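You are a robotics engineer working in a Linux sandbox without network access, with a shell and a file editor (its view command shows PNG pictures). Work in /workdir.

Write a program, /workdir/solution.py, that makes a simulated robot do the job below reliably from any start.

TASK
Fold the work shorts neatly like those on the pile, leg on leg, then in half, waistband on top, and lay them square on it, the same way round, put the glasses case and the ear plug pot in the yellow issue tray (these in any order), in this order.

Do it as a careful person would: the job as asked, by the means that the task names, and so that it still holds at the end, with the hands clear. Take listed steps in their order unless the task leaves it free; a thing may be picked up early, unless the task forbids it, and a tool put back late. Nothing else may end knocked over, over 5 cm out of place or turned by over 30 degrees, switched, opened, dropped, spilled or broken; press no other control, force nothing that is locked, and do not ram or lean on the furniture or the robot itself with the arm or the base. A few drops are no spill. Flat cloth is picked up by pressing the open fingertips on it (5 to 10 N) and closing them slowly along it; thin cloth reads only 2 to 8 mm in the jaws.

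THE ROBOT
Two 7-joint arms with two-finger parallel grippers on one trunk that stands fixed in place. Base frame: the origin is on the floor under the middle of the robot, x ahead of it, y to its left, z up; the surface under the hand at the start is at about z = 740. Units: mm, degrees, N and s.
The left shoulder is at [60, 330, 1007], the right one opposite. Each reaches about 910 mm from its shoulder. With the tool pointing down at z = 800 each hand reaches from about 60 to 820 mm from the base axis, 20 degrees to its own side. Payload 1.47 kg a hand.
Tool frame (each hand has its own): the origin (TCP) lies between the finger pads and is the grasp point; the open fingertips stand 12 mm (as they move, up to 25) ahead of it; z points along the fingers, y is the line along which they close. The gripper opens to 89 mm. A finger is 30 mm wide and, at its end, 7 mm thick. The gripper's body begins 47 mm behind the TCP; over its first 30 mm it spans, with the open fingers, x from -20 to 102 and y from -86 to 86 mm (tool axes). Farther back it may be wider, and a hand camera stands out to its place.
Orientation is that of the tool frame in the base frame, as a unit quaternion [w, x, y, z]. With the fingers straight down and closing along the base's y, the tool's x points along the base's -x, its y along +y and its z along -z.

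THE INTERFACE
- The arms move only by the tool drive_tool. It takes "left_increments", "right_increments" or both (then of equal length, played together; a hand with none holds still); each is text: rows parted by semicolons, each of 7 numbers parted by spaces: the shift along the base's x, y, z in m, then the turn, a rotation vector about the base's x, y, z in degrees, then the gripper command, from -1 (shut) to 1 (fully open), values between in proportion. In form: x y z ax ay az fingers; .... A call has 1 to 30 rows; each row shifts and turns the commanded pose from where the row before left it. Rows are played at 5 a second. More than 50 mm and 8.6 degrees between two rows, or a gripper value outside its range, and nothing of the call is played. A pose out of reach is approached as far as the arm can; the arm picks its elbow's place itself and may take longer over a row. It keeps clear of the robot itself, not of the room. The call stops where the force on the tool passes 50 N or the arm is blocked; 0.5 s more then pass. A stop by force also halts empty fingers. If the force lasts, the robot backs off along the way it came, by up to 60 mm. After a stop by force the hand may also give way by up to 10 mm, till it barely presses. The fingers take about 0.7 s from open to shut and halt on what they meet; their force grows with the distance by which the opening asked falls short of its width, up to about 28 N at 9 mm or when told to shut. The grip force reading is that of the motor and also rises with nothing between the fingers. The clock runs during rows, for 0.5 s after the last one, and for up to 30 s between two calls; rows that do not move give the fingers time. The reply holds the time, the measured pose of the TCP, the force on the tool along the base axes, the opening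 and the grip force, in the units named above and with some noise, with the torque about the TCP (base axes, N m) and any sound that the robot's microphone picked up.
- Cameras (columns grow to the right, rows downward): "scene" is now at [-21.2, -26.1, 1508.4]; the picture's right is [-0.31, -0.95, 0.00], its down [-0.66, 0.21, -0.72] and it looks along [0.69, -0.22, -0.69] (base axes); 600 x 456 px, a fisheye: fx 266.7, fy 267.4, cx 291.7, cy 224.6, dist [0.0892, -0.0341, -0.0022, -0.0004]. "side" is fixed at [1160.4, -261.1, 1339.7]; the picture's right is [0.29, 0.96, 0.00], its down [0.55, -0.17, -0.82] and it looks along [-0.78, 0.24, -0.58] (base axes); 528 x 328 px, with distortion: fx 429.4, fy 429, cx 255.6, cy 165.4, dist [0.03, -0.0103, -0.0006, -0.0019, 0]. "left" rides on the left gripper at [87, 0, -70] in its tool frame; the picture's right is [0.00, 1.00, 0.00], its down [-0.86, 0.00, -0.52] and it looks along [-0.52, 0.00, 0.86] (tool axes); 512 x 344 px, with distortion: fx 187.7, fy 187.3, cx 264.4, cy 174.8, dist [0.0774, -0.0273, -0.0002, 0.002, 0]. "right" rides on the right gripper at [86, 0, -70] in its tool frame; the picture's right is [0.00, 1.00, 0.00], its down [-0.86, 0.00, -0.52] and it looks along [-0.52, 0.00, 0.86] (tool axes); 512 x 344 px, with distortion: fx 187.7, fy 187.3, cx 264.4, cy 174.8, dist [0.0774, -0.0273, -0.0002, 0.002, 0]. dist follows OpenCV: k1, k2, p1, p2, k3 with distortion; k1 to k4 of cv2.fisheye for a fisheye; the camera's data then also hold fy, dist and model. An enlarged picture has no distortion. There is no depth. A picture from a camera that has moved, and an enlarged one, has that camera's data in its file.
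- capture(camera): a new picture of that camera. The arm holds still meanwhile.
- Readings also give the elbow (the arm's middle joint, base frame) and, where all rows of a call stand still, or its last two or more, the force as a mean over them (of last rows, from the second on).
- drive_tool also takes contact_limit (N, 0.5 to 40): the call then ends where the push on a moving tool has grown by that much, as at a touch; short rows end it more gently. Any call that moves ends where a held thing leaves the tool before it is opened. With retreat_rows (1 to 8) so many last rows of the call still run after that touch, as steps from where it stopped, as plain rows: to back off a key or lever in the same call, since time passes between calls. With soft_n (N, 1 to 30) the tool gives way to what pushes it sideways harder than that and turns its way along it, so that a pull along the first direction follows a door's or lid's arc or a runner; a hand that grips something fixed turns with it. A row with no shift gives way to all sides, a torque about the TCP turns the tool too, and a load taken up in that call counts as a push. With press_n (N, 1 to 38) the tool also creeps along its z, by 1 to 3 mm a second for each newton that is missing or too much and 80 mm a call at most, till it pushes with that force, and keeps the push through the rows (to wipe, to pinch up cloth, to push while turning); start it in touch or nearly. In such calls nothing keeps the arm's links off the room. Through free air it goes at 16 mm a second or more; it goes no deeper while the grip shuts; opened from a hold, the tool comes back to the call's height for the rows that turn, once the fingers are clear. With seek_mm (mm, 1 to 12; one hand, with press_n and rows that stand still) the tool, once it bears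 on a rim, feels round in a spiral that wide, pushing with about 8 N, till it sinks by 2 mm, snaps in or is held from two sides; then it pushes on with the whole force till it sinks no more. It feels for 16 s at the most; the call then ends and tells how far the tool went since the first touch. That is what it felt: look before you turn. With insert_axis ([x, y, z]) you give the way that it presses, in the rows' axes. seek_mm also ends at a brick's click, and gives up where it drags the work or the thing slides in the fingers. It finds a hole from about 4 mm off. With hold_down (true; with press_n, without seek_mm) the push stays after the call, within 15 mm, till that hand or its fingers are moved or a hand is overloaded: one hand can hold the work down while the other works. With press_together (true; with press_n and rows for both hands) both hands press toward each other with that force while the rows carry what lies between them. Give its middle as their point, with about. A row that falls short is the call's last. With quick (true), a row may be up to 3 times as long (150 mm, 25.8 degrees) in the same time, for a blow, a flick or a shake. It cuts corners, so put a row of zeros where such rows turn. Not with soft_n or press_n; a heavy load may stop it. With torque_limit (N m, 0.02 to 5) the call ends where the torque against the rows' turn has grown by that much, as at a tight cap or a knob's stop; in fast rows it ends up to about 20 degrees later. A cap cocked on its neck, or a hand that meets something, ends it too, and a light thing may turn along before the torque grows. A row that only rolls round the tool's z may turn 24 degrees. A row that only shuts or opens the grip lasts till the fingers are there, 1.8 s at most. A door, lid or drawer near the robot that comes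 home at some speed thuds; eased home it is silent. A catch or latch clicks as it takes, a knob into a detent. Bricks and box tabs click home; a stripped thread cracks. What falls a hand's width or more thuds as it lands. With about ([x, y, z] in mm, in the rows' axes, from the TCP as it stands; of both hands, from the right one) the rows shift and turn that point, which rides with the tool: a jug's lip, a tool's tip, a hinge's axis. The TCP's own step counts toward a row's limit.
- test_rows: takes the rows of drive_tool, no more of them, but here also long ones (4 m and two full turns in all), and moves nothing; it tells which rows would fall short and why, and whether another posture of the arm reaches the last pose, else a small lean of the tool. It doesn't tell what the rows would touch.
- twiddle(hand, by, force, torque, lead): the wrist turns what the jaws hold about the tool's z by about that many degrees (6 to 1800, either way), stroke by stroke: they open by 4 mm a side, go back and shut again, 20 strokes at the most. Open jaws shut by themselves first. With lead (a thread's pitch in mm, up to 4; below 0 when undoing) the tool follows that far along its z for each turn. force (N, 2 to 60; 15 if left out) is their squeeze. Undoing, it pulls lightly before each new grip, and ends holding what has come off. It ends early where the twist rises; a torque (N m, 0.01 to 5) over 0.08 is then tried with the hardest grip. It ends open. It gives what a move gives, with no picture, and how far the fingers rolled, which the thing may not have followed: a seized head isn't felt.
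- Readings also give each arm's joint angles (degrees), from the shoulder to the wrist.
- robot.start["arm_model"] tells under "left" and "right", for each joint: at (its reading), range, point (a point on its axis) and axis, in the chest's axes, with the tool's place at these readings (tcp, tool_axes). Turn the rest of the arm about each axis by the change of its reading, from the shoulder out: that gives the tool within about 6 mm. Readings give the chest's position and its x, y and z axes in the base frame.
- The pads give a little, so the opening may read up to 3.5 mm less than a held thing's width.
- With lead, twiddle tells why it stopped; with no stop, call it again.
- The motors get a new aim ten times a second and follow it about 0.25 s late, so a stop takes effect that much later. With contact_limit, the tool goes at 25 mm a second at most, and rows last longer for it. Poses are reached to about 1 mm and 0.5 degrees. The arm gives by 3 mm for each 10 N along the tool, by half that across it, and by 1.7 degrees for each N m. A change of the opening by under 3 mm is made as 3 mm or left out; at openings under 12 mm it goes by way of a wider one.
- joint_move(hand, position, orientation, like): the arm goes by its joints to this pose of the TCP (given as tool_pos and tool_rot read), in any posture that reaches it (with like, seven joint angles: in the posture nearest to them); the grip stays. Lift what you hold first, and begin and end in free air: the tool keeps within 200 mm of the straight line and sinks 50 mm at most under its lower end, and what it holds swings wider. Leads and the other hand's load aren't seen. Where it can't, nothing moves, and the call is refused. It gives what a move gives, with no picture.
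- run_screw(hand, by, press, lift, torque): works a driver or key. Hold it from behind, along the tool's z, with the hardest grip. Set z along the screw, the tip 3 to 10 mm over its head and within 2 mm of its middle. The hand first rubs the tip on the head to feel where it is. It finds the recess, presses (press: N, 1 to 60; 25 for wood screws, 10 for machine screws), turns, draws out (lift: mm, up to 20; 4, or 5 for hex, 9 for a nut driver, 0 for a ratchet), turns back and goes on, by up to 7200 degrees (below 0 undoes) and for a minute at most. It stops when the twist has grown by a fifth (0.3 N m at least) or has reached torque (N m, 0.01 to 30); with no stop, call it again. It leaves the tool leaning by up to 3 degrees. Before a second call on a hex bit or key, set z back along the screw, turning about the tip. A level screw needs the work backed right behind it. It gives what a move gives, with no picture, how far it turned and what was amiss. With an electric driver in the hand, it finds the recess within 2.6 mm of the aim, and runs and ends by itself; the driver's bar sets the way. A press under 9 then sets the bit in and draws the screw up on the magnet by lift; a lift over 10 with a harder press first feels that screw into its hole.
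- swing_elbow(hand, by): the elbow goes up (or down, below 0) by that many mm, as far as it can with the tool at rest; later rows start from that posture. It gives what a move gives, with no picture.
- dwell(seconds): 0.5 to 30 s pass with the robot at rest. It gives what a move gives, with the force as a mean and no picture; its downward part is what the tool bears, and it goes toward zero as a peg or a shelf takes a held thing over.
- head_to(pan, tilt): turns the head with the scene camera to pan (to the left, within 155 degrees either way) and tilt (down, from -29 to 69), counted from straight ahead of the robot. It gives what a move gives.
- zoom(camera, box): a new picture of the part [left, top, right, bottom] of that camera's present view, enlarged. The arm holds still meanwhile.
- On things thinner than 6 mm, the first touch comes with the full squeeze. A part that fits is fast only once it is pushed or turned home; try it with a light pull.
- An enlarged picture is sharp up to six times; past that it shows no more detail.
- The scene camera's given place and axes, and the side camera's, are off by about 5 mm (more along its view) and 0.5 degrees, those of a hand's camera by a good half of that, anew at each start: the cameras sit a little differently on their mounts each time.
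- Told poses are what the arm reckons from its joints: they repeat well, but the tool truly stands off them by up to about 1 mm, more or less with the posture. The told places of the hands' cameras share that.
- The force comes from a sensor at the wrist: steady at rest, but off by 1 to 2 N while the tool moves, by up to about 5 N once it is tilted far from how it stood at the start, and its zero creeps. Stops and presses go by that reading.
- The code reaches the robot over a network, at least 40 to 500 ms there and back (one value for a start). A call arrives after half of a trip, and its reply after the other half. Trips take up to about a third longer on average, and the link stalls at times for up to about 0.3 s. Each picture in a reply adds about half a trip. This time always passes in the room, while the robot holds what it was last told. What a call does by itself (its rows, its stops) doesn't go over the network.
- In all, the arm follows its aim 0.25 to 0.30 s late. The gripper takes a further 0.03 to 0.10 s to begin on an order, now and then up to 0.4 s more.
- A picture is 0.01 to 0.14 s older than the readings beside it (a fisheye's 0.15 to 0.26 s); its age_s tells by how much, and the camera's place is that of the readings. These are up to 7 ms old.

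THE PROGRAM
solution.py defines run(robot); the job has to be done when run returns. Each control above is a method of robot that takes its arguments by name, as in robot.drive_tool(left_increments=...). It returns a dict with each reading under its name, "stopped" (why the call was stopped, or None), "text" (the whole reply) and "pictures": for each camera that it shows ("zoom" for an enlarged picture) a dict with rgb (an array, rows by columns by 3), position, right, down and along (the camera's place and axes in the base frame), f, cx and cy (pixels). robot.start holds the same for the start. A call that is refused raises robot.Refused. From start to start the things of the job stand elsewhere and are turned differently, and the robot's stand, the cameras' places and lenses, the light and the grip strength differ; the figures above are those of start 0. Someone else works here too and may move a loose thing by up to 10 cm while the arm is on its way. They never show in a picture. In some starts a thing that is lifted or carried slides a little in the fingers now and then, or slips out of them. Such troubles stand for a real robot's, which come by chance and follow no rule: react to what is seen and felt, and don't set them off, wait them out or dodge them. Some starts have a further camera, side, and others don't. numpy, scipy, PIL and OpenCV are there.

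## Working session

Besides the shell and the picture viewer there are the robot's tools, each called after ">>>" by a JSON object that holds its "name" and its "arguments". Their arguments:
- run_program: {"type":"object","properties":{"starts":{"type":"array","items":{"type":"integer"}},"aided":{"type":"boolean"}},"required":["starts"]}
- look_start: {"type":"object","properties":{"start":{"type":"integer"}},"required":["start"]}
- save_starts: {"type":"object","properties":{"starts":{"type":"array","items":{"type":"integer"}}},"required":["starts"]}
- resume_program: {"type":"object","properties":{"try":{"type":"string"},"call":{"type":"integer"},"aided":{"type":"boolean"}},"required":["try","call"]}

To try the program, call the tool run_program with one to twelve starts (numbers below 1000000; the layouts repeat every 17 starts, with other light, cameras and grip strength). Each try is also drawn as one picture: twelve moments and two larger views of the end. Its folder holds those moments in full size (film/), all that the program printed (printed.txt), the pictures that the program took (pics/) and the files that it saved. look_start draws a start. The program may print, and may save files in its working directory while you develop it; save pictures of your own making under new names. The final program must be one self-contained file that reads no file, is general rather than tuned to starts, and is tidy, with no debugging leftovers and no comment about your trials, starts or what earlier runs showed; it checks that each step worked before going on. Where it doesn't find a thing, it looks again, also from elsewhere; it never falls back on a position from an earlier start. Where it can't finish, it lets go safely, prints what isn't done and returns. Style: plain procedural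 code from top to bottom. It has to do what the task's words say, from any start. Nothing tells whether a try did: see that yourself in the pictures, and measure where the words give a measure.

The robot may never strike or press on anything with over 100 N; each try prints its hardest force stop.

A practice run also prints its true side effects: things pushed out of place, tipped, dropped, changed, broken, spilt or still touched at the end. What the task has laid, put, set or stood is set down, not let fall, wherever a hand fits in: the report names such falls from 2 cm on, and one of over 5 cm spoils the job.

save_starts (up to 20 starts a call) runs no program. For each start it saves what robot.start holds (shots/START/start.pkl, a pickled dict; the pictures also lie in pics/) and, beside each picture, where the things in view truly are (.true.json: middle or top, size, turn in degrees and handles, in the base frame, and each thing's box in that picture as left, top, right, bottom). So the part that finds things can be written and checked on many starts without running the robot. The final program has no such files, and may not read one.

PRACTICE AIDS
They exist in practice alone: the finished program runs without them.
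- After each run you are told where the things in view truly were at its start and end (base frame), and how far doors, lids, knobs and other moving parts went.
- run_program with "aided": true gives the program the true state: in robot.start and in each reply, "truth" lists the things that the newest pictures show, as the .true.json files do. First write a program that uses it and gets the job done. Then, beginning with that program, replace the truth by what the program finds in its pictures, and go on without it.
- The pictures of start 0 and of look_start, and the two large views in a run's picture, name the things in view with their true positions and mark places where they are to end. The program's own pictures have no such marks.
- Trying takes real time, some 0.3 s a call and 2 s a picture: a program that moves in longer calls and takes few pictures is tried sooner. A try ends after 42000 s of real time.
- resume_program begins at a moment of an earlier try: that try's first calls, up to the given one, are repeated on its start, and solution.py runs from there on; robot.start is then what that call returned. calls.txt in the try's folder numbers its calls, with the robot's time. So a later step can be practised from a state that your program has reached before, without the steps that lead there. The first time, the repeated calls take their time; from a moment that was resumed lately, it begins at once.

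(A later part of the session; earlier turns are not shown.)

```bash
cd /workdir && cat src/3_shorts.py
```

```text
# ---------------------------------------------------------------- the shorts

PARK = {L: (np.array([250.0, 620.0, 1000.0]), orientation(235)),
        R: (np.array([200.0, -850.0, 1000.0]), orientation(105))}
HEAD_TURNS = ((-25, 52), (0, 58), (-45, 48))
SKEW = 3.0
TOW_LENGTH = 215.0
TOW_HEADING = 233.0


def find_shorts(robot):
    for hand in (R, L):
        opening[hand] = OPEN
        travel(robot, hand, PARK[hand])
    for pan, tilt in HEAD_TURNS:
        keep(robot.head_to(pan=pan, tilt=tilt))
        picture = snap(robot, "scene")
        shorts = read_shorts(picture)
        if shorts is not None:
            return shorts
    raise Failed("can't find the shorts lying spread out")


def calibrate(robot, hand, point, yaw):
    """Find how the hand's camera sits, with the fingertips seen against the cloth."""
    travel(robot, hand, view(hand, at(point, TABLE), 230, yaw))
    set_fingers(robot, [hand], OPEN)
    error = camera_error(snap(robot, hand), *pose(hand))
    if error is not None:
        camera_shift[hand] = error
    note("camera", hand, error)  # dev


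def find_pile(robot, hem, angle, length):
    """The height of the pile's top, and what read_folded tells of it."""
    def beside_shorts(picture):
        for points in patches(picture, TABLE + 20, "cloth", 40000):
            if axes(angle)[1] @ (points.mean(0) - hem) < -0.8 * length and box(points)[1] < 400:
                return points.mean(0)

    guess = hem + np.array([0.45, -1.05]) * length @ axes(angle)
    travel(robot, R, view(R, at(guess, TABLE), 450, 160))
    middle = look(robot, R, at(guess, TABLE), 450, 160, beside_shorts, "the pile")
    opening[R] = 0
    spot = middle + [-60, 50]
    follow(robot, {R: [aim(R, at(spot, TABLE + 170), 150), aim(R, at(spot, TABLE + 110), 150)]})
    if not touch(robot, R, 110):
        raise Failed("can't feel the top of the pile")
    lean = np.linalg.norm(pose(R)[1].apply([0, 0, 1])[:2])
    top = tip(R)[2] - 12 * lean
    follow(robot, {R: [shifted(R, 0, 0, 40)]})
    return top, look(robot, R, at(middle, top), 400, 160, lambda p: read_folded(p, top, middle), "the pile's edges")


def take_hem(robot, hem, angle):
    """Draw the legs together, pinch up both inner hem corners with the left hand, and lift them a little."""
    ahead, left = axes(angle)
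    yaw = 180 + angle
    hem, slit = look(robot, L, at(hem + 50 * ahead, TABLE), 250, yaw - 25,
                     lambda p: read_hem(p, hem, angle), "the gap between the legs")
    note("hem", hem, slit)  # dev
    spot = hem + 28 * ahead
    pinch(robot, {L: (spot, yaw)}, OPEN, to=np.clip(OPEN - slit - 6, 10, 60))
    for _ in range(3):
        follow(robot, {L: [shifted(L, 0, 0, 12)]})
        pinch(robot, {L: (spot, yaw)}, 82, hover=0)
        if gap(L) < 2.5:
            continue
        follow(robot, {L: [aim(L, at(spot, TABLE + 100), yaw)]}, 20)
        u, v = axes(angle) @ (np.vstack([spot] + patches(snap(robot, L), TABLE + 5, "cloth", 8000)) - spot).T
        across = v[(u < 0) & (u > -120) & (abs(v) < 330)]
        lopsided = across.max(initial=0) + across.min(initial=0)
        note("lopsided", lopsided, across.max(initial=0))  # dev
        if abs(lopsided) < 38:
            follow(robot, {L: [aim(L, at(spot, TABLE + 100), yaw, -30 * left)]})
            return
        follow(robot, {L: [aim(L, at(spot, TABLE + 14), yaw)]}, 20)
        set_fingers(robot, [L], 82, 4)
        spot = spot + 25 * np.sign(lopsided) * left
    raise Failed("can't pinch up both legs at the hem")


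def take_waist(robot, waist, angle):
    """Pinch up the middle of the waistband with the right hand."""
    travel(robot, R, view(R, at(waist - 40 * way(angle), TABLE), 280, 180 + angle))
    for _ in range(3):
        waist, angle = look(robot, R, at(waist - 40 * way(angle), TABLE), 280, 180 + angle,
                            lambda p: read_waist(p, waist, angle), "the waistband")
        note("waist", waist, angle)  # dev
        pinch(robot, {R: (waist - 26 * way(angle), 180 + angle)}, 45)
        if gap(R) > 2.5:
            return
    raise Failed("can't pinch up the waistband")


def lay_leg_on_leg(robot, span, place):
    """Lift the middle line till the legs hang on each other, and lay them down to the left, the hem's grip at place."""
    def line(hem, angle, heights, leans):
        side = way(angle - 90)
        return (aim(L, at(hem, TABLE + heights[0]), 180 + angle, leans[0] * side),
                aim(R, at(hem + span * way(angle), TABLE + heights[1]), 180 + angle, leans[1] * side))

    def both(poses, step):
        follow(robot, dict(zip((L, R), zip(*poses))), step)

    angles = np.linspace(-25, 0, 9)
    strides = [41 * way(90 + a) for a in (angles[1:] + angles[:-1]) / 2]
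    hems = place - np.cumsum([np.zeros(2)] + strides[::-1], 0)[::-1]
    hems[:, 0] -= hems[0, 0] - place[0]
    heights = zip((264, 238, 217, 192, 162, 127, 90, 52, 16), (217, 197, 180, 160, 135, 106, 76, 45, 16))
    leans = zip((50, 45, 40, 35, 30, 30, 30, 30, 30), (0, 0, 0, 0, 5, 10, 15, 20, 25))
    descent = [line(*station) for station in zip(hems, angles, heights, leans)]

    start, angle = tip(L)[:2], heading(tip(R) - tip(L))
    both([line(start, angle, (90, 90), (30, 0)),
          line((start + hems[0]) / 2 + [0, 30], (angle - 25) / 2, (250, 215), (42, 0)),
          line(hems[0], -25, (284, 237), (50, 0))], 28)
    peek("side")  # dev
    both(descent + [line(place + [0, 8], 0, (16, 16), (30, 25))], 22)
    opening.update({L: 28, R: 28})
    follow(robot, {L: [pose(L), pose(L), shifted(L, 0, 35, 12), shifted(L, 0, 60, 90), shifted(L, 0, 70, 200)],
                   R: [pose(R), pose(R), shifted(R, -10, 30, 12), shifted(R, -40, 30, 90), shifted(R, -120, 0, 200)]}, 22)


def take_cross_line(robot, near, length, reach):
    """Check the first fold, and pinch both ends of the line that lies that reach short of the waistband."""
    def piece(picture):
        found = read_folded(picture, TABLE + 12, near)
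        return found and (*found, cloth_at(picture, TABLE + 10, near))

    opening.update({L: OPEN, R: OPEN})
    travel(robot, L, aim(L, [470, 250, 1000], 230))
    travel(robot, R, view(R, at(near, TABLE), 430, 110))
    corner, angle, long, wide, points = look(robot, R, at(near, TABLE), 430, 110, piece, "the folded legs")
    note("piece", corner, angle, long, wide, len(points) * 4)  # dev
    if abs(long - length) > 45 or not 0.54 * length < wide < 0.72 * length:
        raise Failed("the legs don't lie on each other")
    angle -= SKEW
    u, v = axes(angle) @ (points - corner).T
    right, left = np.percentile(v[abs(u + reach) < 25], [1, 99])
    ends = {L: corner + np.array([-reach, left - 26]) @ axes(angle),
            R: corner + np.array([-reach, right + 28]) @ axes(angle)}
    yaws = {L: 270 + angle, R: 90 + angle}
    follow(robot, {hand: [aim(hand, at(ends[hand], TABLE + 160), yaws[hand])] for hand in (L, R)})
    for mm in (80, OPEN, OPEN):
        pinch(robot, {hand: (ends[hand], yaws[hand]) for hand in (L, R)}, mm, 9)
        follow(robot, {hand: [aim(hand, at(ends[hand], TABLE + 70), yaws[hand])] for hand in (L, R)}, 20)
        peek(L)  # dev
        beneath = np.linalg.norm(GRID - ends[R] + 10 * way(angle + 90), axis=2) < 7
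        covered = colour_map(snap(robot, R), TABLE + 2, "cloth")[beneath].mean()
        note("covered", covered)  # dev
        if V.get("nocheck"): covered = 0  # dev
        if min(gap(L), gap(R)) > 4 and covered < 0.8:
            return
        follow(robot, {hand: [aim(hand, at(ends[hand], TABLE + 14), yaws[hand])] for hand in (L, R)}, 20)
        set_fingers(robot, (L, R), OPEN, 4)
    raise Failed("can't pinch up both legs across the middle")


def lay_in_half(robot, x_end):
    """Lift the cross line, and lay it down toward the robot so that the waist comes to lie on the legs."""
    span = np.linalg.norm((tip(L) - tip(R))[:2])
    middle, angle = (tip(L) + tip(R))[:2] / 2, heading(tip(L) - tip(R)) - 90

    def both(stations, step):
        paths = {hand: [aim(hand, at(np.array([x, middle[1]]) + side * span / 2 * way(a + 90), TABLE + z),
                            180 + 90 * side + a, lean * way(a)) for x, z, a, lean in stations]
                 for hand, side in ((L, 1), (R, -1))}
        follow(robot, paths, step)

    both([(middle[0] + 60, 200, angle / 2, 5), (x_end + 270, 255, 0, 15)], 25)
    heights = (228, 205, 182, 155, 122, 86, 50, 20)
    both([(x_end + 270 * (7 - i) / 8, z, 0, 20) for i, z in enumerate(heights)], 20)
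    opening[L] = 34
    follow(robot, {L: [pose(L), pose(L), shifted(L, -45, 5, 10), shifted(L, -60, 30, 90), shifted(L, -20, 60, 200)]}, 20)


def tow_path(hitch, start, goal, end):
    """Places and headings of the held corner that bring the trailing cloth from heading start to end, at goal."""
    first, last = hitch - TOW_LENGTH * way(start), goal - (TOW_LENGTH + 40) * way(end)
    distance, off = np.linalg.norm(last - first), heading(last - first) % 360 + 5
    curve = CubicHermiteSpline([0, 1], [first, last], [distance * way(off), 0.8 * distance * way(end)])
    axle = [(first, a) for a in np.linspace(start, off, 5)[1:-1]]
    axle += [(curve(s), heading(curve(s, 1)) % 360) for s in np.linspace(0, 1, 16)]
    return [(p + TOW_LENGTH * way(a), a) for p, a in axle] + [(goal, end)]


def tow_onto_pile(robot, top, pile):
    """Draw the packet by the corner that the right hand holds onto the pile, and let go."""
    pile_corner, pile_angle, pile_long, pile_wide = pile
    hitch = tip(R)[:2]
    middle = hitch + [110, 110]
    opening[L] = OPEN
    travel(robot, L, view(L, at(middle, TABLE), 380, 135))
    corner, angle, long, wide = look(robot, L, at(middle, TABLE), 380, 135,
                                     lambda p: read_folded(p, TABLE + 20, middle), "the packet")
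    note("packet", corner, angle, long, wide, "hitch", hitch)  # dev
    angle -= SKEW / 2
    grip = axes(angle) @ (hitch - corner) + [(long - pile_long) / 2, (wide - pile_wide) / 4]
    goal = pile_corner + grip @ axes(pile_angle)
    note("goal", goal, pile_angle)  # dev
    path = []
    for point, course in tow_path(hitch, TOW_HEADING + angle, goal, TOW_HEADING + pile_angle):
        across = axes(pile_angle)[1] @ (point - pile_corner)
        z = np.interp(across, [-190, -90, 40, 160], [top + 20, top + 33, top + 33, TABLE + 25])
        turn = course - TOW_HEADING
        path.append(aim(R, at(point, z), 90 + turn, 20 * way(turn)))
    for i in range(0, len(path), 2):
        follow(robot, {R: path[i:i + 2]}, 20)
    opening[R] = 34
    back = -way(pile_angle)
    follow(robot, {R: [pose(R), pose(R), shifted(R, *45 * back, 10), shifted(R, *60 * back, 90)]}, 20)
    travel(robot, L, aim(L, [470, 200, 1050], 170))
    middle = pile_corner - np.array([pile_long, pile_wide]) / 2 @ axes(pile_angle)
    found = look(robot, R, at(middle, top), 400, 160, lambda p: read_folded(p, top + 12, middle), "the pile")
    note("final", axes(pile_angle) @ (found[0] - pile_corner), found[1] - pile_angle, found[2:])  # dev
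    press_test(robot, pile, top)  # dev


def fold_shorts(robot):
    hem, angle, length = find_shorts(robot)
    note("shorts", hem, angle, length)  # dev
    calibrate(robot, R, hem + np.array([0.8, -0.1]) * length @ axes(angle), 180 + angle)
    travel(robot, R, PARK[R])
    calibrate(robot, L, hem + np.array([0.65, 0.15]) * length @ axes(angle), 160 + angle)
    take_hem(robot, hem, angle)
    take_waist(robot, hem + length * way(angle), angle)
    span = np.linalg.norm(tip(R) - tip(L)) + 4
    note("span", span)  # dev
    place = np.array([max(hem[0] - 10, 300), min(hem[1] + 255, -40)])
    lay_leg_on_leg(robot, span, place)
    top, pile = find_pile(robot, hem, angle, length)
    note("pile", top, pile)  # dev
    take_cross_line(robot, place + [span / 2, -110], span + 54, pile[2] + 3)
    lay_in_half(robot, 520)
    tow_onto_pile(robot, top, pile)
    travel(robot, R, PARK[R])
```

```bash
cd /workdir && cat src/4_things.py; ls src dev runs
```

```text
# ---------------------------------------------------------------- the small things

# kind: name, height, and the bounds of length and width in a picture
THINGS = {"tray": ("the yellow tray", 40, (160, 240), (115, 185)),
          "pot": ("the ear plug pot", 33, (24, 70), (22, 55)),
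          "case": ("the glasses case", 30, (110, 185), (35, 85))}
# where a thing is to stand in the tray: along it and across it, from its middle
BERTHS = {"pot": (42, 32), "case": (0, -20)}


def read_thing(picture, kind):
    """Middle, length, width and direction of the thing, or None."""
    _, height, lengths, widths = THINGS[kind]
    for points in patches(picture, TABLE + height, kind, 400):
        found = box(points)
        if lengths[0] < found[1] < lengths[1] and widths[0] < found[2] < widths[1]:
            return found


def locate(robot, kind, near=None):
    """Measure the thing from above with the left camera; if it isn't seen near there, find it from the head first."""
    name, height = THINGS[kind][:2]

    def from_above(point):
        yaw = 180 + np.clip(heading(point - SHOULDER[L][:2]), -45, 45)
        return look(robot, L, at(point, TABLE + height), 280, yaw, lambda p: read_thing(p, kind), name)

    if near is not None:
        try:
            return from_above(near)
        except Failed:
            pass
    travel(robot, L, PARK[L])
    for pan, tilt in ((10, 58), (35, 52), (-15, 52)):
        keep(robot.head_to(pan=pan, tilt=tilt))
        found = read_thing(snap(robot, "scene"), kind)
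        if found is not None:
            return from_above(found[0])
    return from_above(np.array([450.0, 200.0]))


def grip_yaw(kind, thing, others):
    """The yaw that grips the case across, or the pot with the fingers farthest from other things."""
    outward = 180 + heading(thing[0] - SHOULDER[L][:2])
    if kind == "case":
        return outward + wrap(thing[3] - outward, 180)

    def room(yaw):
        fingers = thing[0] + np.outer([-40, 40], way(yaw + 90))
        gaps = [np.linalg.norm(np.maximum(abs((fingers - middle) @ axes(angle).T) - [long / 2, wide / 2], 0), axis=1)
                for middle, long, wide, angle in others]
        return min(np.min(gaps), 35) - 0.02 * abs(yaw - outward)

    return max(outward + np.arange(-90, 91, 10), key=room)


def pick(robot, kind, thing, others):
    """Grip the thing; return the yaw of the grip, or None if it isn't there any more."""
    yaw, width = grip_yaw(kind, thing, others), min(thing[2], 52)
    opening[L] = OPEN
    follow(robot, {L: [aim(L, at(thing[0], TABLE + 130), yaw), aim(L, at(thing[0], TABLE + 75), yaw)]})
    again = read_thing(snap(robot, L), kind)
    note("again", again)  # dev
    if again is not None and np.linalg.norm(again[0] - thing[0]) > 18:
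        return None
    opening[L] = width + 24
    follow(robot, {L: [aim(L, at(thing[0], TABLE + 42), yaw)] * 2})
    if not touch(robot, L, 39, 6) or tip(L)[2] < TABLE + 10:
        set_fingers(robot, [L], width - 12, 4)
        if width - 9 < gap(L) < width + 14:
            return yaw
        set_fingers(robot, [L], width + 24)
    follow(robot, {L: [shifted(L, 0, 0, 80)]})


def set_down(robot, depth=60):
    """Lower what the left hand holds till it stands, let go and rise."""
    touch(robot, L, depth)
    set_fingers(robot, [L], min(gap(L) + 10, OPEN), 2)
    follow(robot, {L: [pose(L), shifted(L, 0, 0, 90)]}, 20)


def put_in_tray(robot, kind):
    name = THINGS[kind][0]
    tray = thing = None
    for _ in range(6):
        tray = locate(robot, "tray", tray and tray[0])
        others = [tray] + ([locate(robot, "case")] if kind == "pot" and thing is None else [])
        thing = locate(robot, kind, thing and thing[0])
        note("found", kind, thing, "tray", tray)  # dev
        if np.all(abs(axes(tray[3]) @ (thing[0] - tray[0])) < [tray[1] / 2 - 20, tray[2] / 2 - 20]):
            return
        yaw = pick(robot, kind, thing, others)
        if yaw is None:
            continue
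        berth = tray[0] + np.array(BERTHS[kind]) @ axes(tray[3])
        end_yaw = yaw + wrap(tray[3] + 90 * (kind == "pot") - yaw, 180)
        z = tip(L)[2] + THINGS["tray"][1] + 18
        try:
            follow(robot, {L: [aim(L, at(thing[0], z), yaw), aim(L, at(berth, z), end_yaw)]}, 25)
            peek(L)  # dev
            follow(robot, {L: [aim(L, at(berth, z - 15), end_yaw)]})
            set_down(robot)
            thing = (berth,)
        except Slipped:
            follow(robot, {L: [shifted(L, 0, 0, 60)]})
    raise Failed("can't get " + name + " into the tray")


# ---------------------------------------------------------------- the job

def let_go(robot):
    """Set down whatever the hands hold, and take them up."""
    for hand in (L, R):
        try:
            if opening[hand] < gap(hand) - 1:
                for _ in range(3):
                    if touch(robot, hand, 120):
                        break
            set_fingers(robot, [hand], min(gap(hand) + 25, OPEN), 2)
            follow(robot, {hand: [shifted(hand, 0, 0, max(0, TABLE + 180 - tip(hand)[2]))]}, slack=200)
        except (Failed, robot.Refused):
            continue


def run(robot):
    keep(robot.start)
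    steps = [("the shorts, folded and laid on the pile", lambda: fold_shorts(robot)),
             ("the ear plug pot in the tray", lambda: put_in_tray(robot, "pot")),
             ("the glasses case in the tray", lambda: put_in_tray(robot, "case"))]
    steps = choose(robot, steps)  # dev
    for i, (_, step) in enumerate(steps):
        try:
            step()
        except (Failed, robot.Refused) as reason:
            let_go(robot)
            print("Stopped: %s. Not done: %s." % (reason, "; ".join(name for name, _ in steps[i:])))
            return
    print("Done: the shorts lie folded on the pile, and the pot and the case are in the tray.")
dev:
base.py
d1.py
d2.py
data.py
e1.py
e2.py
e3.py
e4.py
e5.py
e6.py
hemtab.py
kin.py
lib.py
m.py
mock.py
mont.py
stages.py
td.py
tv.py
vis.py

runs:
003_start1
004_start1
005_start1
005_start12
005_start14
006_start1
006_start12
006_start14
007_start1
008_start12
008_start14
009_start1
009_start12
009_start14
009_start2
010_start0
010_start1
010_start11
010_start12
010_start15
010_start16
010_start3
010_start4
010_start6
010_start7
010_start8
010_start9
011_start10
011_start11
011_start12
011_start6
012_start1
012_start12
012_start13
012_start5
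012_start6
013_start1
013_start12
013_start13
013_start5
013_start6
013_start8
014_start1
014_start12
014_start6
014_start8
015_start0
015_start1
015_start11
015_start12
015_start13
015_start15
015_start16
015_start2
015_start4
015_start6
015_start8
015_start9
016_start1
016_start11
016_start12
016_start13
016_start2
016_start4
016_start6
016_start8

src:
1_move.py
2_see.py
3_shorts.py
4_things.py
choose.py
dev.py
```

View /workdir/runs/016_start4/film.png

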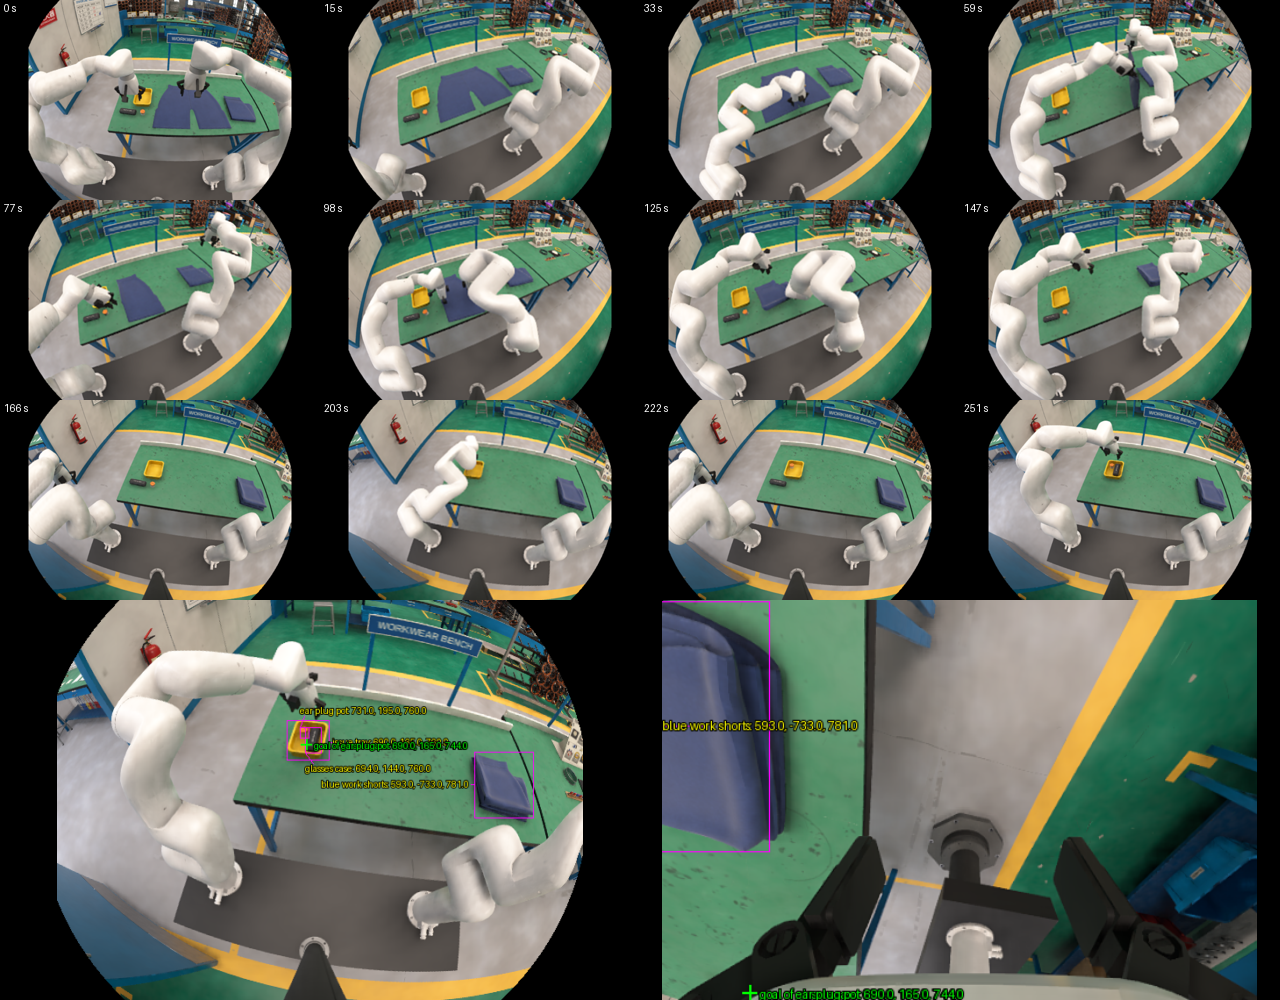

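```bash
cd /workdir && cat dev/stages.py dev/kin.py dev/td.py dev/m.py && cat runs/016_start4/printed.txt | head -40 && cut -c1-230 runs/016_start6/log.txt | tail -30
```

```text
import re,sys,json,numpy as np
np.set_printoptions(precision=0,suppress=True,linewidth=220)
def ax(a): a=np.radians(a); return np.array([[np.cos(a),np.sin(a)],[-np.sin(a),np.cos(a)]])
def parse(run):
    r,s=run.split('_'); out=[]; T={}; own=None; notes={}
    for l in open(f'/workdir/runs/{r}_start{s}/log.txt'):
        if l.startswith('#'):
            w=l.split(); notes[w[1]]=[float(x) for x in re.findall(r'-?\d+\.?\d*',l)]; continue
        m=re.search(r'own (\[\[.*\]\]) neck (\[.*?\]) c (\[.*?\]) top (\d+)',l)
        if m: out[-1]['own']=own=np.array(json.loads(m.group(1))+[json.loads(m.group(2)),json.loads(m.group(3))],float); out[-1]['top']=int(m.group(4)); continue
        w=l.split()
        if len(w)<3 or not w[0].isdigit(): continue
        for h,p in re.findall(r'\| ([LR]) (\[.*?\])',l): T[h]=np.array(json.loads(p),float)
        out.append(dict(n=int(w[0]),who=w[2],own=own,**T))
    return out,notes
if __name__=='__main__':
  for run in sys.argv[1:]:
    S,N=parse(run); print('==',run,'piece',N['piece'][2:5],'packet',N['packet'][2:5])
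    def show(name,s,o,a):
        P=(s['own'][:,:2]-o[:2])@ax(a).T; print('%-7s'%name,'hem',P[0],P[1],'waist',P[2],P[3],'neck',P[4],'c',P[5],'L',ax(a)@(s['L']-o)[:2],s.get('top',''))
    k=max(i for i,s in enumerate(S) if s['who']=='both/follow')
    j=max(i for i,s in enumerate(S[:k]) if s['who']=='pinch/set_fingers')
    d=S[j]['L']-S[j]['R']; a=np.degrees(np.arctan2(d[1],d[0]))-90
    show('flat',S[j-1],S[j]['R'],a); show('pinch',S[j],S[j]['R'],a); show('hang',S[k-1],S[k-1]['R'],0); show('laid',S[k],S[k]['R'],0)
    t=max(i for i,s in enumerate(S) if s['who']=='tow_onto_pile/follow')
    pc=np.array(N['pile'][1:3]+[0]); pa=N['pile'][3]
    show('towed',S[t],S[t-1]['R'],pa); show('pile',S[-1],pc,pa)
import numpy as np,pickle
from scipy.spatial.transform import Rotation as Rot
from scipy.optimize import least_squares
st=pickle.load(open('/workdir/shots/0/start.pkl','rb'));AM=st['arm_model']
def fk(h,q):
    m=AM[h];R=np.eye(3);t=np.array([0,0,1007.]);pts=[]
    for a,p,d in zip(m['axis'],m['point'],np.radians(np.array(q)-m['at'])):
        p=np.array(p);pts.append(R@p+t);r=Rot.from_rotvec(np.array(a)*d).as_matrix()
        t=t+R@(p-r@p);R=R@r
    return R@m['tcp']+t,R@np.array(m['tool_axes']).T,np.array(pts)
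DOWN = Rot.from_quat([0, 1, 0, 0])
def ori(yaw=0, lean=0, toward=0):
    t = np.radians(toward)
    return Rot.from_rotvec(np.radians(lean) * np.array([np.sin(t), -np.cos(t), 0])) * Rot.from_euler("z", yaw, degrees=True) * DOWN
def ik(h,P,Q,q0=None):
    m=AM[h];lo,hi=np.array(m['range']).T
    if q0 is None:
        az=np.degrees(np.arctan2(P[1]-m['point'][0][1],P[0]-60));q0=np.array([az*(1 if h=='right' else -1),-20,0,90,0,70,0.])
    def f(q):
        p,R,_=fk(h,q);return np.r_[p-P,200*(Rot.from_matrix(R)*Q.inv()).as_rotvec(),0.003*(q-q0)*[.1,.1,1,.1,1,.1,.1]]
    r=least_squares(f,np.clip(q0,lo+4,hi-4),bounds=(lo+3,hi-3))
    return r.x,np.linalg.norm(r.fun[:6])
if __name__=='__main__':
    np.set_printoptions(precision=0,suppress=True,linewidth=150)
    for h in ('left','right'):
        p,R,pts=fk(h,[0]*7);print(h,p,R.round(2).tolist());print(pts)
    for h,P,Q in [('right',[500,-330,1000],ori(180)),('left',[500,330,1000],ori(180)),('right',[500,-330,765],ori(180)),('right',[760,-330,765],ori(180))]+[('right',[865,-355,765],ori(180,l)) for l in (15,25,35,45)]+[('right',[865,-70,765],ori(180,l)) for l in (35,45,55)]+[('left',[410,-355,765],ori(180,l)) for l in (25,35,45,55)]:
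        q,e=ik(h,np.array(P),Q);print(h,P,q,round(e,1),fk(h,q)[2][[3,4]].ravel())
"""top-down views: td.py  run_start:pic:z:cx:cy:angle ... (far is up, left is left); uses the camera shifts in log"""
import sys,re,glob,cv2,numpy as np
sys.path.insert(0,'/workdir/dev'); from lib import loadpic
ns={}; exec(open('/workdir/src/1_move.py').read()+open('/workdir/src/2_see.py').read(),ns)
def pic(run,name):
    r,s=run.split('_'); d=f'/workdir/runs/{r}_start{s}'
    p=loadpic(f'{d}/pics/{name}.png'); h=name.split('_')[1]
    m=re.search(r'# camera %s \[(.*)\]'%h,open(d+'/log.txt').read())
    if m:
        e=np.array(m.group(1).split(),float); A=np.array([[0,1,0],[-.856,0,-.516],[-.516,0,.856]])
        M=np.array([p['right'],p['down'],p['along']]); p['position']=p['position']+M.T@(A@e)
    return p
def top(p,z,c,a,box=(40,-330,40,-340),k=1.25):
    u,v=np.meshgrid(np.arange(box[0],box[1],-1/k),np.arange(box[2],box[3],-1/k),indexing='ij')
    P=np.array(c)+np.dstack([u,v])@ns['axes'](a)
    x,y=ns['project'](p,np.dstack([P,np.full(u.shape,z)]))
    im=cv2.convertScaleAbs(cv2.remap(np.ascontiguousarray(p['rgb'][...,::-1]),x,y,cv2.INTER_CUBIC),alpha=1.4)
    return im,lambda uu,vv:(int((box[2]-vv)*k),int((box[0]-uu)*k))
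if __name__=='__main__':
    ims=[]
    for a in sys.argv[2:]:
        run,name,z,cx,cy,ang=a.split(':'); 
        im,px=top(pic(run,name),float(z),(float(cx),float(cy)),float(ang),*([(40,-520,40,-340)] if sys.argv[1]=='long' else []))
        cv2.rectangle(im,px(0,0),px(-264,-293),(0,255,255),1); cv2.rectangle(im,px(7,7.5),px(-271,-309.5),(0,0,255),1)
        cv2.putText(im,run+' '+name,(3,16),0,.5,(0,0,0),1); ims.append(im)
    while len(ims)%4: ims.append(ims[0]*0)
    cv2.imwrite('/workdir/pics/a.png',np.vstack([np.hstack(ims[i:i+4]) for i in range(0,len(ims),4)]))
import sys,glob,cv2,numpy as np
# usage: m.py cols width run:name,name run:name ...
cols=int(sys.argv[1]);W=int(sys.argv[2]);H=int(W*0.68);ims=[]
for a in sys.argv[3:]:
    run,names=a.split(':')
    r,s=run.split('_')
    for n in names.split(','):
        for f in [f for f in sorted(glob.glob(f"/workdir/runs/{r}_start{s}/pics/*{n}*.png")) if "/000_" not in f]:
            im=cv2.imread(f);k=min(W/im.shape[1],H/im.shape[0]);im=cv2.resize(im,None,fx=k,fy=k,interpolation=cv2.INTER_AREA)
            c=np.zeros((H,W,3),'uint8');c[:im.shape[0],:im.shape[1]]=im[:H,:W]
            cv2.putText(c,run+' '+f.split('/')[-1][:-4],(3,16),0,.5,(0,255,255),1);ims.append(c)
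while len(ims)%cols: ims.append(ims[0]*0)
cv2.imwrite('/workdir/pics/a.png',np.vstack([np.hstack(ims[i:i+cols]) for i in range(0,len(ims),cols)]))
Done: the shorts lie folded on the pile, and the pot and the case are in the tray.
  1    3.9 find_shorts/travel  | R [199,-850,974] ln0 F[0,0,0] g88.8 j[-72,12,-3,96,1,72,-1]
      own [[250,-38,747],[250,-672,746],[729,-553,747],[729,-161,751]] neck [730,-355,742] c [488,-355,743] top 758
  2    7.5 find_shorts/travel  | L [250,620,975] ln0 F[0,0,0] g88.8 j[-57,-25,0,136,0,70,-2]
  3    8.6 fold_shorts/find_shorts 
  4    0.0 find_shorts/snap scene
# shorts [ 243.3 -345.9] -0.7 461.0
  5   10.9 calibrate/travel  | R [556,-395,855] ln16 F[0,0,0] g88.8 j[-10,2,2,135,4,26,-11]
  6   11.7 calibrate/set_fingers  | R [556,-396,855] ln15 F[0,0,0] g88.8 j[-10,3,2,135,4,26,-11]
  7    0.0 calibrate/snap right
# camera right [-1.9 -1.3  2.7]
  8   14.7 fold_shorts/travel  | R [201,-849,975] ln0 F[0,0,0] g88.8 j[-73,12,-2,97,1,71,0]
  9   18.5 calibrate/travel  | L [493,-261,856] ln15 F[0,0,1] g88.8 j[57,48,-2,66,-10,54,41]
 10   20.1 calibrate/set_fingers  | L [491,-261,854] ln15 F[0,0,0] g88.8 j[58,48,-2,66,-10,54,41]
 11    0.0 calibrate/snap left
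# camera left [ 1.7 -1.6 -2.7]
 12   22.0 look/follow  | L [287,-312,871] ln16 F[0,0,0] g88.8 j[75,36,0,81,-15,53,58]
 13   22.8 look/follow  | L [287,-312,871] ln16 F[0,0,0] g88.8 j[74,36,0,81,-15,53,58]
 14   23.6 look/follow  | L [287,-312,871] ln16 F[0,0,0] g88.8 j[74,36,0,81,-15,53,58]
 15   24.4 look/follow  | L [287,-312,871] ln16 F[0,0,0] g88.8 j[74,36,0,81,-15,53,58]
 16    0.0 look/snap left
# hem [ 250.9 -355.4] 59.9
 17   25.3 pinch/follow  | L [287,-312,871] ln16 F[0,0,0] g88.8 j[74,36,0,81,-15,53,58]
 18   26.1 pinch/follow  | L [287,-312,871] ln16 F[0,0,0] g88.8 j[74,36,0,81,-15,53,58]
 19   26.9 pinch/follow  | L [287,-312,871] ln16 F[0,0,0] g88.8 j[74,36,0,81,-15,53,58]
 20   27.7 pinch/follow  | L [287,-312,871] ln16 F[0,0,0] g88.8 j[74,36,0,81,-15,53,58]
 21   28.6 let_go/set_fingers  | L [287,-312,871] ln16 F[0,0,0] g88.8 j[74,36,0,81,-15,53,58]
 22   29.6 let_go/follow  | L [286,-312,920] ln16 F[0,0,0] g88.8 j[74,34,0,77,-15,59,56]
 23   31.4 let_go/set_fingers  | R [200,-850,975] ln0 F[0,0,0] g88.8 j[-73,12,-2,96,1,71,0]
 24   32.2 let_go/follow  | R [200,-850,975] ln0 F[0,0,0] g88.8 j[-73,12,-2,96,1,71,0]
```

```bash
cd /workdir && python3 dev/stages.py 016_1 016_8 016_12 016_13 016_2 016_4; for s in 1 8 12 13 2 4; do grep -E '^# (pile|piece|packet|goal|final|span)' runs/016_start$s/log.txt; done
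```

```text
== 016_1 piece [-4.5, 469.5, 284.4] packet [6.5, 271.1, 294.3]
flat    hem [-201.  -50.] [-198.  -64.] waist [277.  64.] [276.  76.] neck [266. 260.] c [ 34. 120.] L [ -3. 216.] 762
pinch   hem [-171.  -48.] [-164.  -60.] waist [245.  68.] [243.  80.] neck [229. 265.] c [ 30. 120.] L [  0. 214.] 784
hang    hem [-10. -28.] [-32. -53.] waist [50. 69.] [21. 85.] neck [ 53. 257.] c [  6. 124.] L [ -2. 217.] 1028
laid    hem [169. -26.] [137. -52.] waist [247.  74.] [246.  89.] neck [233. 269.] c [ 87. 127.] L [  0. 219.] 796
towed   hem [180. -20.] [158.   4.] waist [247.  73.] [248.  92.] neck [235. 267.] c [ 88. 131.] L [288. 645.] 802
pile    hem [ -68. -266.] [ -89. -242.] waist [   0. -172.] [   1. -153.] neck [-13.  22.] c [-160. -115.] L [293. 840.] 
== 016_8 piece [-4.3, 472.9, 295.3] packet [1.7, 279.0, 298.3]
flat    hem [-202.  -42.] [-192.  -65.] waist [281.  73.] [275.  89.] neck [266. 258.] c [ 35. 127.] L [ -2. 226.] 
pinch   hem [-169.  -43.] [-158.  -65.] waist [250.  67.] [248.  85.] neck [240. 253.] c [ 33. 125.] L [  0. 223.] 780
hang    hem [ -5. -33.] [-28. -54.] waist [30. 69.] [ 1. 86.] neck [ 44. 248.] c [  2. 128.] L [ -1. 227.] 1023
laid    hem [174. -22.] [138. -50.] waist [251.  68.] [250.  88.] neck [246. 254.] c [ 90. 131.] L [  2. 231.] 793
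towed   hem [178. -21.] [163. -30.] waist [252.  61.] [253.  84.] neck [253. 248.] c [ 94. 131.] L [267. 707.] 803
pile    hem [ -60. -283.] [ -74. -293.] waist [  14. -202.] [  16. -179.] neck [ 15. -15.] c [-144. -132.] L [ 14. 759.] 
== 016_12 piece [-2.4, 474.8, 281.0] packet [0.0, 282.0, 287.9]
flat    hem [-209.  -45.] [-195.  -60.] waist [281.  68.] [269.  76.] neck [266. 251.] c [ 34. 121.] L [ -3. 217.] 
pinch   hem [-176.  -46.] [-163.  -61.] waist [251.  63.] [240.  71.] neck [241. 247.] c [ 32. 119.] L [ -0. 216.] 781
hang    hem [  6. -47.] [-24. -59.] waist [47. 59.] [ 8. 68.] neck [ 48. 228.] c [  1. 117.] L [  0. 217.] 1023
laid    hem [163. -41.] [127. -56.] waist [251.  60.] [250.  68.] neck [251. 242.] c [ 88. 118.] L [  0. 216.] 788
towed   hem [172. -48.] [153. -48.] waist [255.  30.] [255.  44.] neck [277. 215.] c [104. 113.] L [-25. 787.] 802
pile    hem [ -62. -297.] [ -80. -297.] waist [  22. -219.] [  22. -205.] neck [ 43. -34.] c [-130. -137.] L [-247.  769.] 
== 016_13 piece [-3.7, 471.2, 283.0] packet [4.4, 268.4, 293.3]
flat    hem [-203.  -56.] [-201.  -61.] waist [275.  65.] [274.  73.] neck [265. 260.] c [ 33. 119.] L [ -3. 216.] 763
pinch   hem [-171.  -51.] [-165.  -57.] waist [244.  70.] [243.  77.] neck [230. 265.] c [ 30. 119.] L [  0. 215.] 785
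hang    hem [ 22. -44.] [-10. -55.] waist [55. 75.] [24. 78.] neck [ 65. 252.] c [  8. 120.] L [ -1. 217.] 1027
laid    hem [169. -44.] [141. -56.] waist [247.  73.] [247.  79.] neck [236. 265.] c [ 88. 121.] L [  2. 217.] 793
towed   hem [176. -35.] [159. -38.] waist [245.  71.] [247.  81.] neck [237. 263.] c [ 87. 124.] L [186. 808.] 800
pile    hem [ -65. -281.] [ -81. -284.] waist [   5. -175.] [   7. -165.] neck [-4. 17.] c [-153. -122.] L [-38. 780.] 
== 016_2 piece [-3.2, 472.5, 291.2] packet [1.4, 278.0, 286.2]
flat    hem [-198.  -47.] [-193.  -56.] waist [281.  72.] [278.  80.] neck [271. 268.] c [ 38. 125.] L [ -1. 220.] 763
pinch   hem [-169.  -45.] [-158.  -55.] waist [251.  69.] [249.  77.] neck [244. 265.] c [ 35. 124.] L [  0. 218.] 781
hang    hem [ 19. -35.] [-18. -42.] waist [56. 70.] [27. 80.] neck [ 59. 252.] c [ 10. 126.] L [ -1. 220.] 1025
laid    hem [177. -23.] [134. -41.] waist [251.  70.] [250.  78.] neck [249. 264.] c [ 90. 128.] L [  2. 223.] 793
towed   hem [178. -27.] [161. -26.] waist [253.  60.] [254.  72.] neck [258. 256.] c [ 95. 127.] L [151. 739.] 803
pile    hem [ -57. -289.] [ -74. -287.] waist [  18. -202.] [  19. -190.] neck [23. -6.] c [-140. -135.] L [-104.  782.] 
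== 016_4 piece [-3.8, 470.1, 288.2] packet [3.7, 270.7, 292.1]
flat    hem [-201.  -58.] [-198.  -65.] waist [277.  69.] [275.  77.] neck [263. 264.] c [ 33. 120.] L [ -1. 214.] 763
pinch   hem [-173.  -55.] [-164.  -63.] waist [246.  71.] [244.  79.] neck [231. 265.] c [ 30. 119.] L [  0. 210.] 781
hang    hem [ 22. -39.] [-14. -59.] waist [64. 78.] [29. 85.] neck [ 56. 260.] c [ 10. 123.] L [ -2. 216.] 1023
laid    hem [176. -37.] [138. -49.] waist [247.  79.] [245.  85.] neck [236. 271.] c [ 88. 126.] L [  3. 219.] 792
towed   hem [179. -40.] [159. -41.] waist [250.  61.] [252.  71.] neck [252. 255.] c [ 97. 122.] L [ 54. 758.] 805
pile    hem [ -58. -293.] [ -78. -295.] waist [  13. -192.] [  14. -182.] neck [15.  1.] c [-141. -132.] L [-156.  763.] 
# span 416.8
# pile 771.1 ([ 580.7 -490.1] 4.3 264.5 293.3)
# piece [746.1 -16.5] -4.5 469.5 284.4 120332
# packet [748.9  31. ] 6.5 271.1 294.3 hitch [ 520.8 -235.8]
# goal [ 352.6 -753.6] 4.3
# final [-12.3  27.5] 5.6 (282.6 305.5)
# span 418.3
# pile 771.0 ([ 623.  -544.1] 7.6 266.2 295.3)
# piece [750.7 -15.6] -4.3 472.9 295.3 125080
# packet [763.9  15.9] 1.7 279.0 298.3 hitch [ 521.7 -248.7]
# goal [ 422.9 -835.9] 7.6
# final [13.5 -0.6] -0.0 (280.8 295.4)
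# span 422.4
# pile 770.4 ([ 764.7 -733.4] -9.0 264.2 293.4)
# piece [849.9 -82.6] -2.4 474.8 281.0 120732
# packet [770.  -68.1] 0.0 282.0 287.9 hitch [ 521.1 -310. ]
# goal [ 494.8 -943.2] -9.0
# final [ 33.3 -11. ] -2.9 (286.3 286.7)
# span 420.9
# pile 770.9 ([ 695.1 -660. ] 5.0 264.3 293.5)
# piece [792.8 -34.2] -3.7 471.2 283.0 119268
# packet [749.8   5. ] 4.4 268.4 293.3 hitch [ 520.4 -253.6]
# goal [ 477.4 -926.7] 5.0
# final [-8.7 18.7] 4.6 (276.7 298.8)
# span 424.9
# pile 770.4 ([ 657.3 -578.7] -2.3 265.8 295.3)
# piece [793.  -15.6] -3.2 472.5 291.2 121584
# packet [763.   11.1] 1.4 278.0 286.2 hitch [ 522. -247.]
# goal [ 412.8 -830.1] -2.3
# final [16.1 -5.3] 0.2 (281.1 287.9)
# span 419.2
# pile 771.1 ([ 742.2 -611.2] -3.9 264.6 293.6)
# piece [851.9 -19.4] -3.8 470.1 288.2 119876
# packet [752.9  18.3] 3.7 270.7 292.1 hitch [ 521.7 -243.7]
# goal [ 487.7 -847.9] -3.9
# final [11.7 -0.8] 0.5 (274.9 289.3)
```

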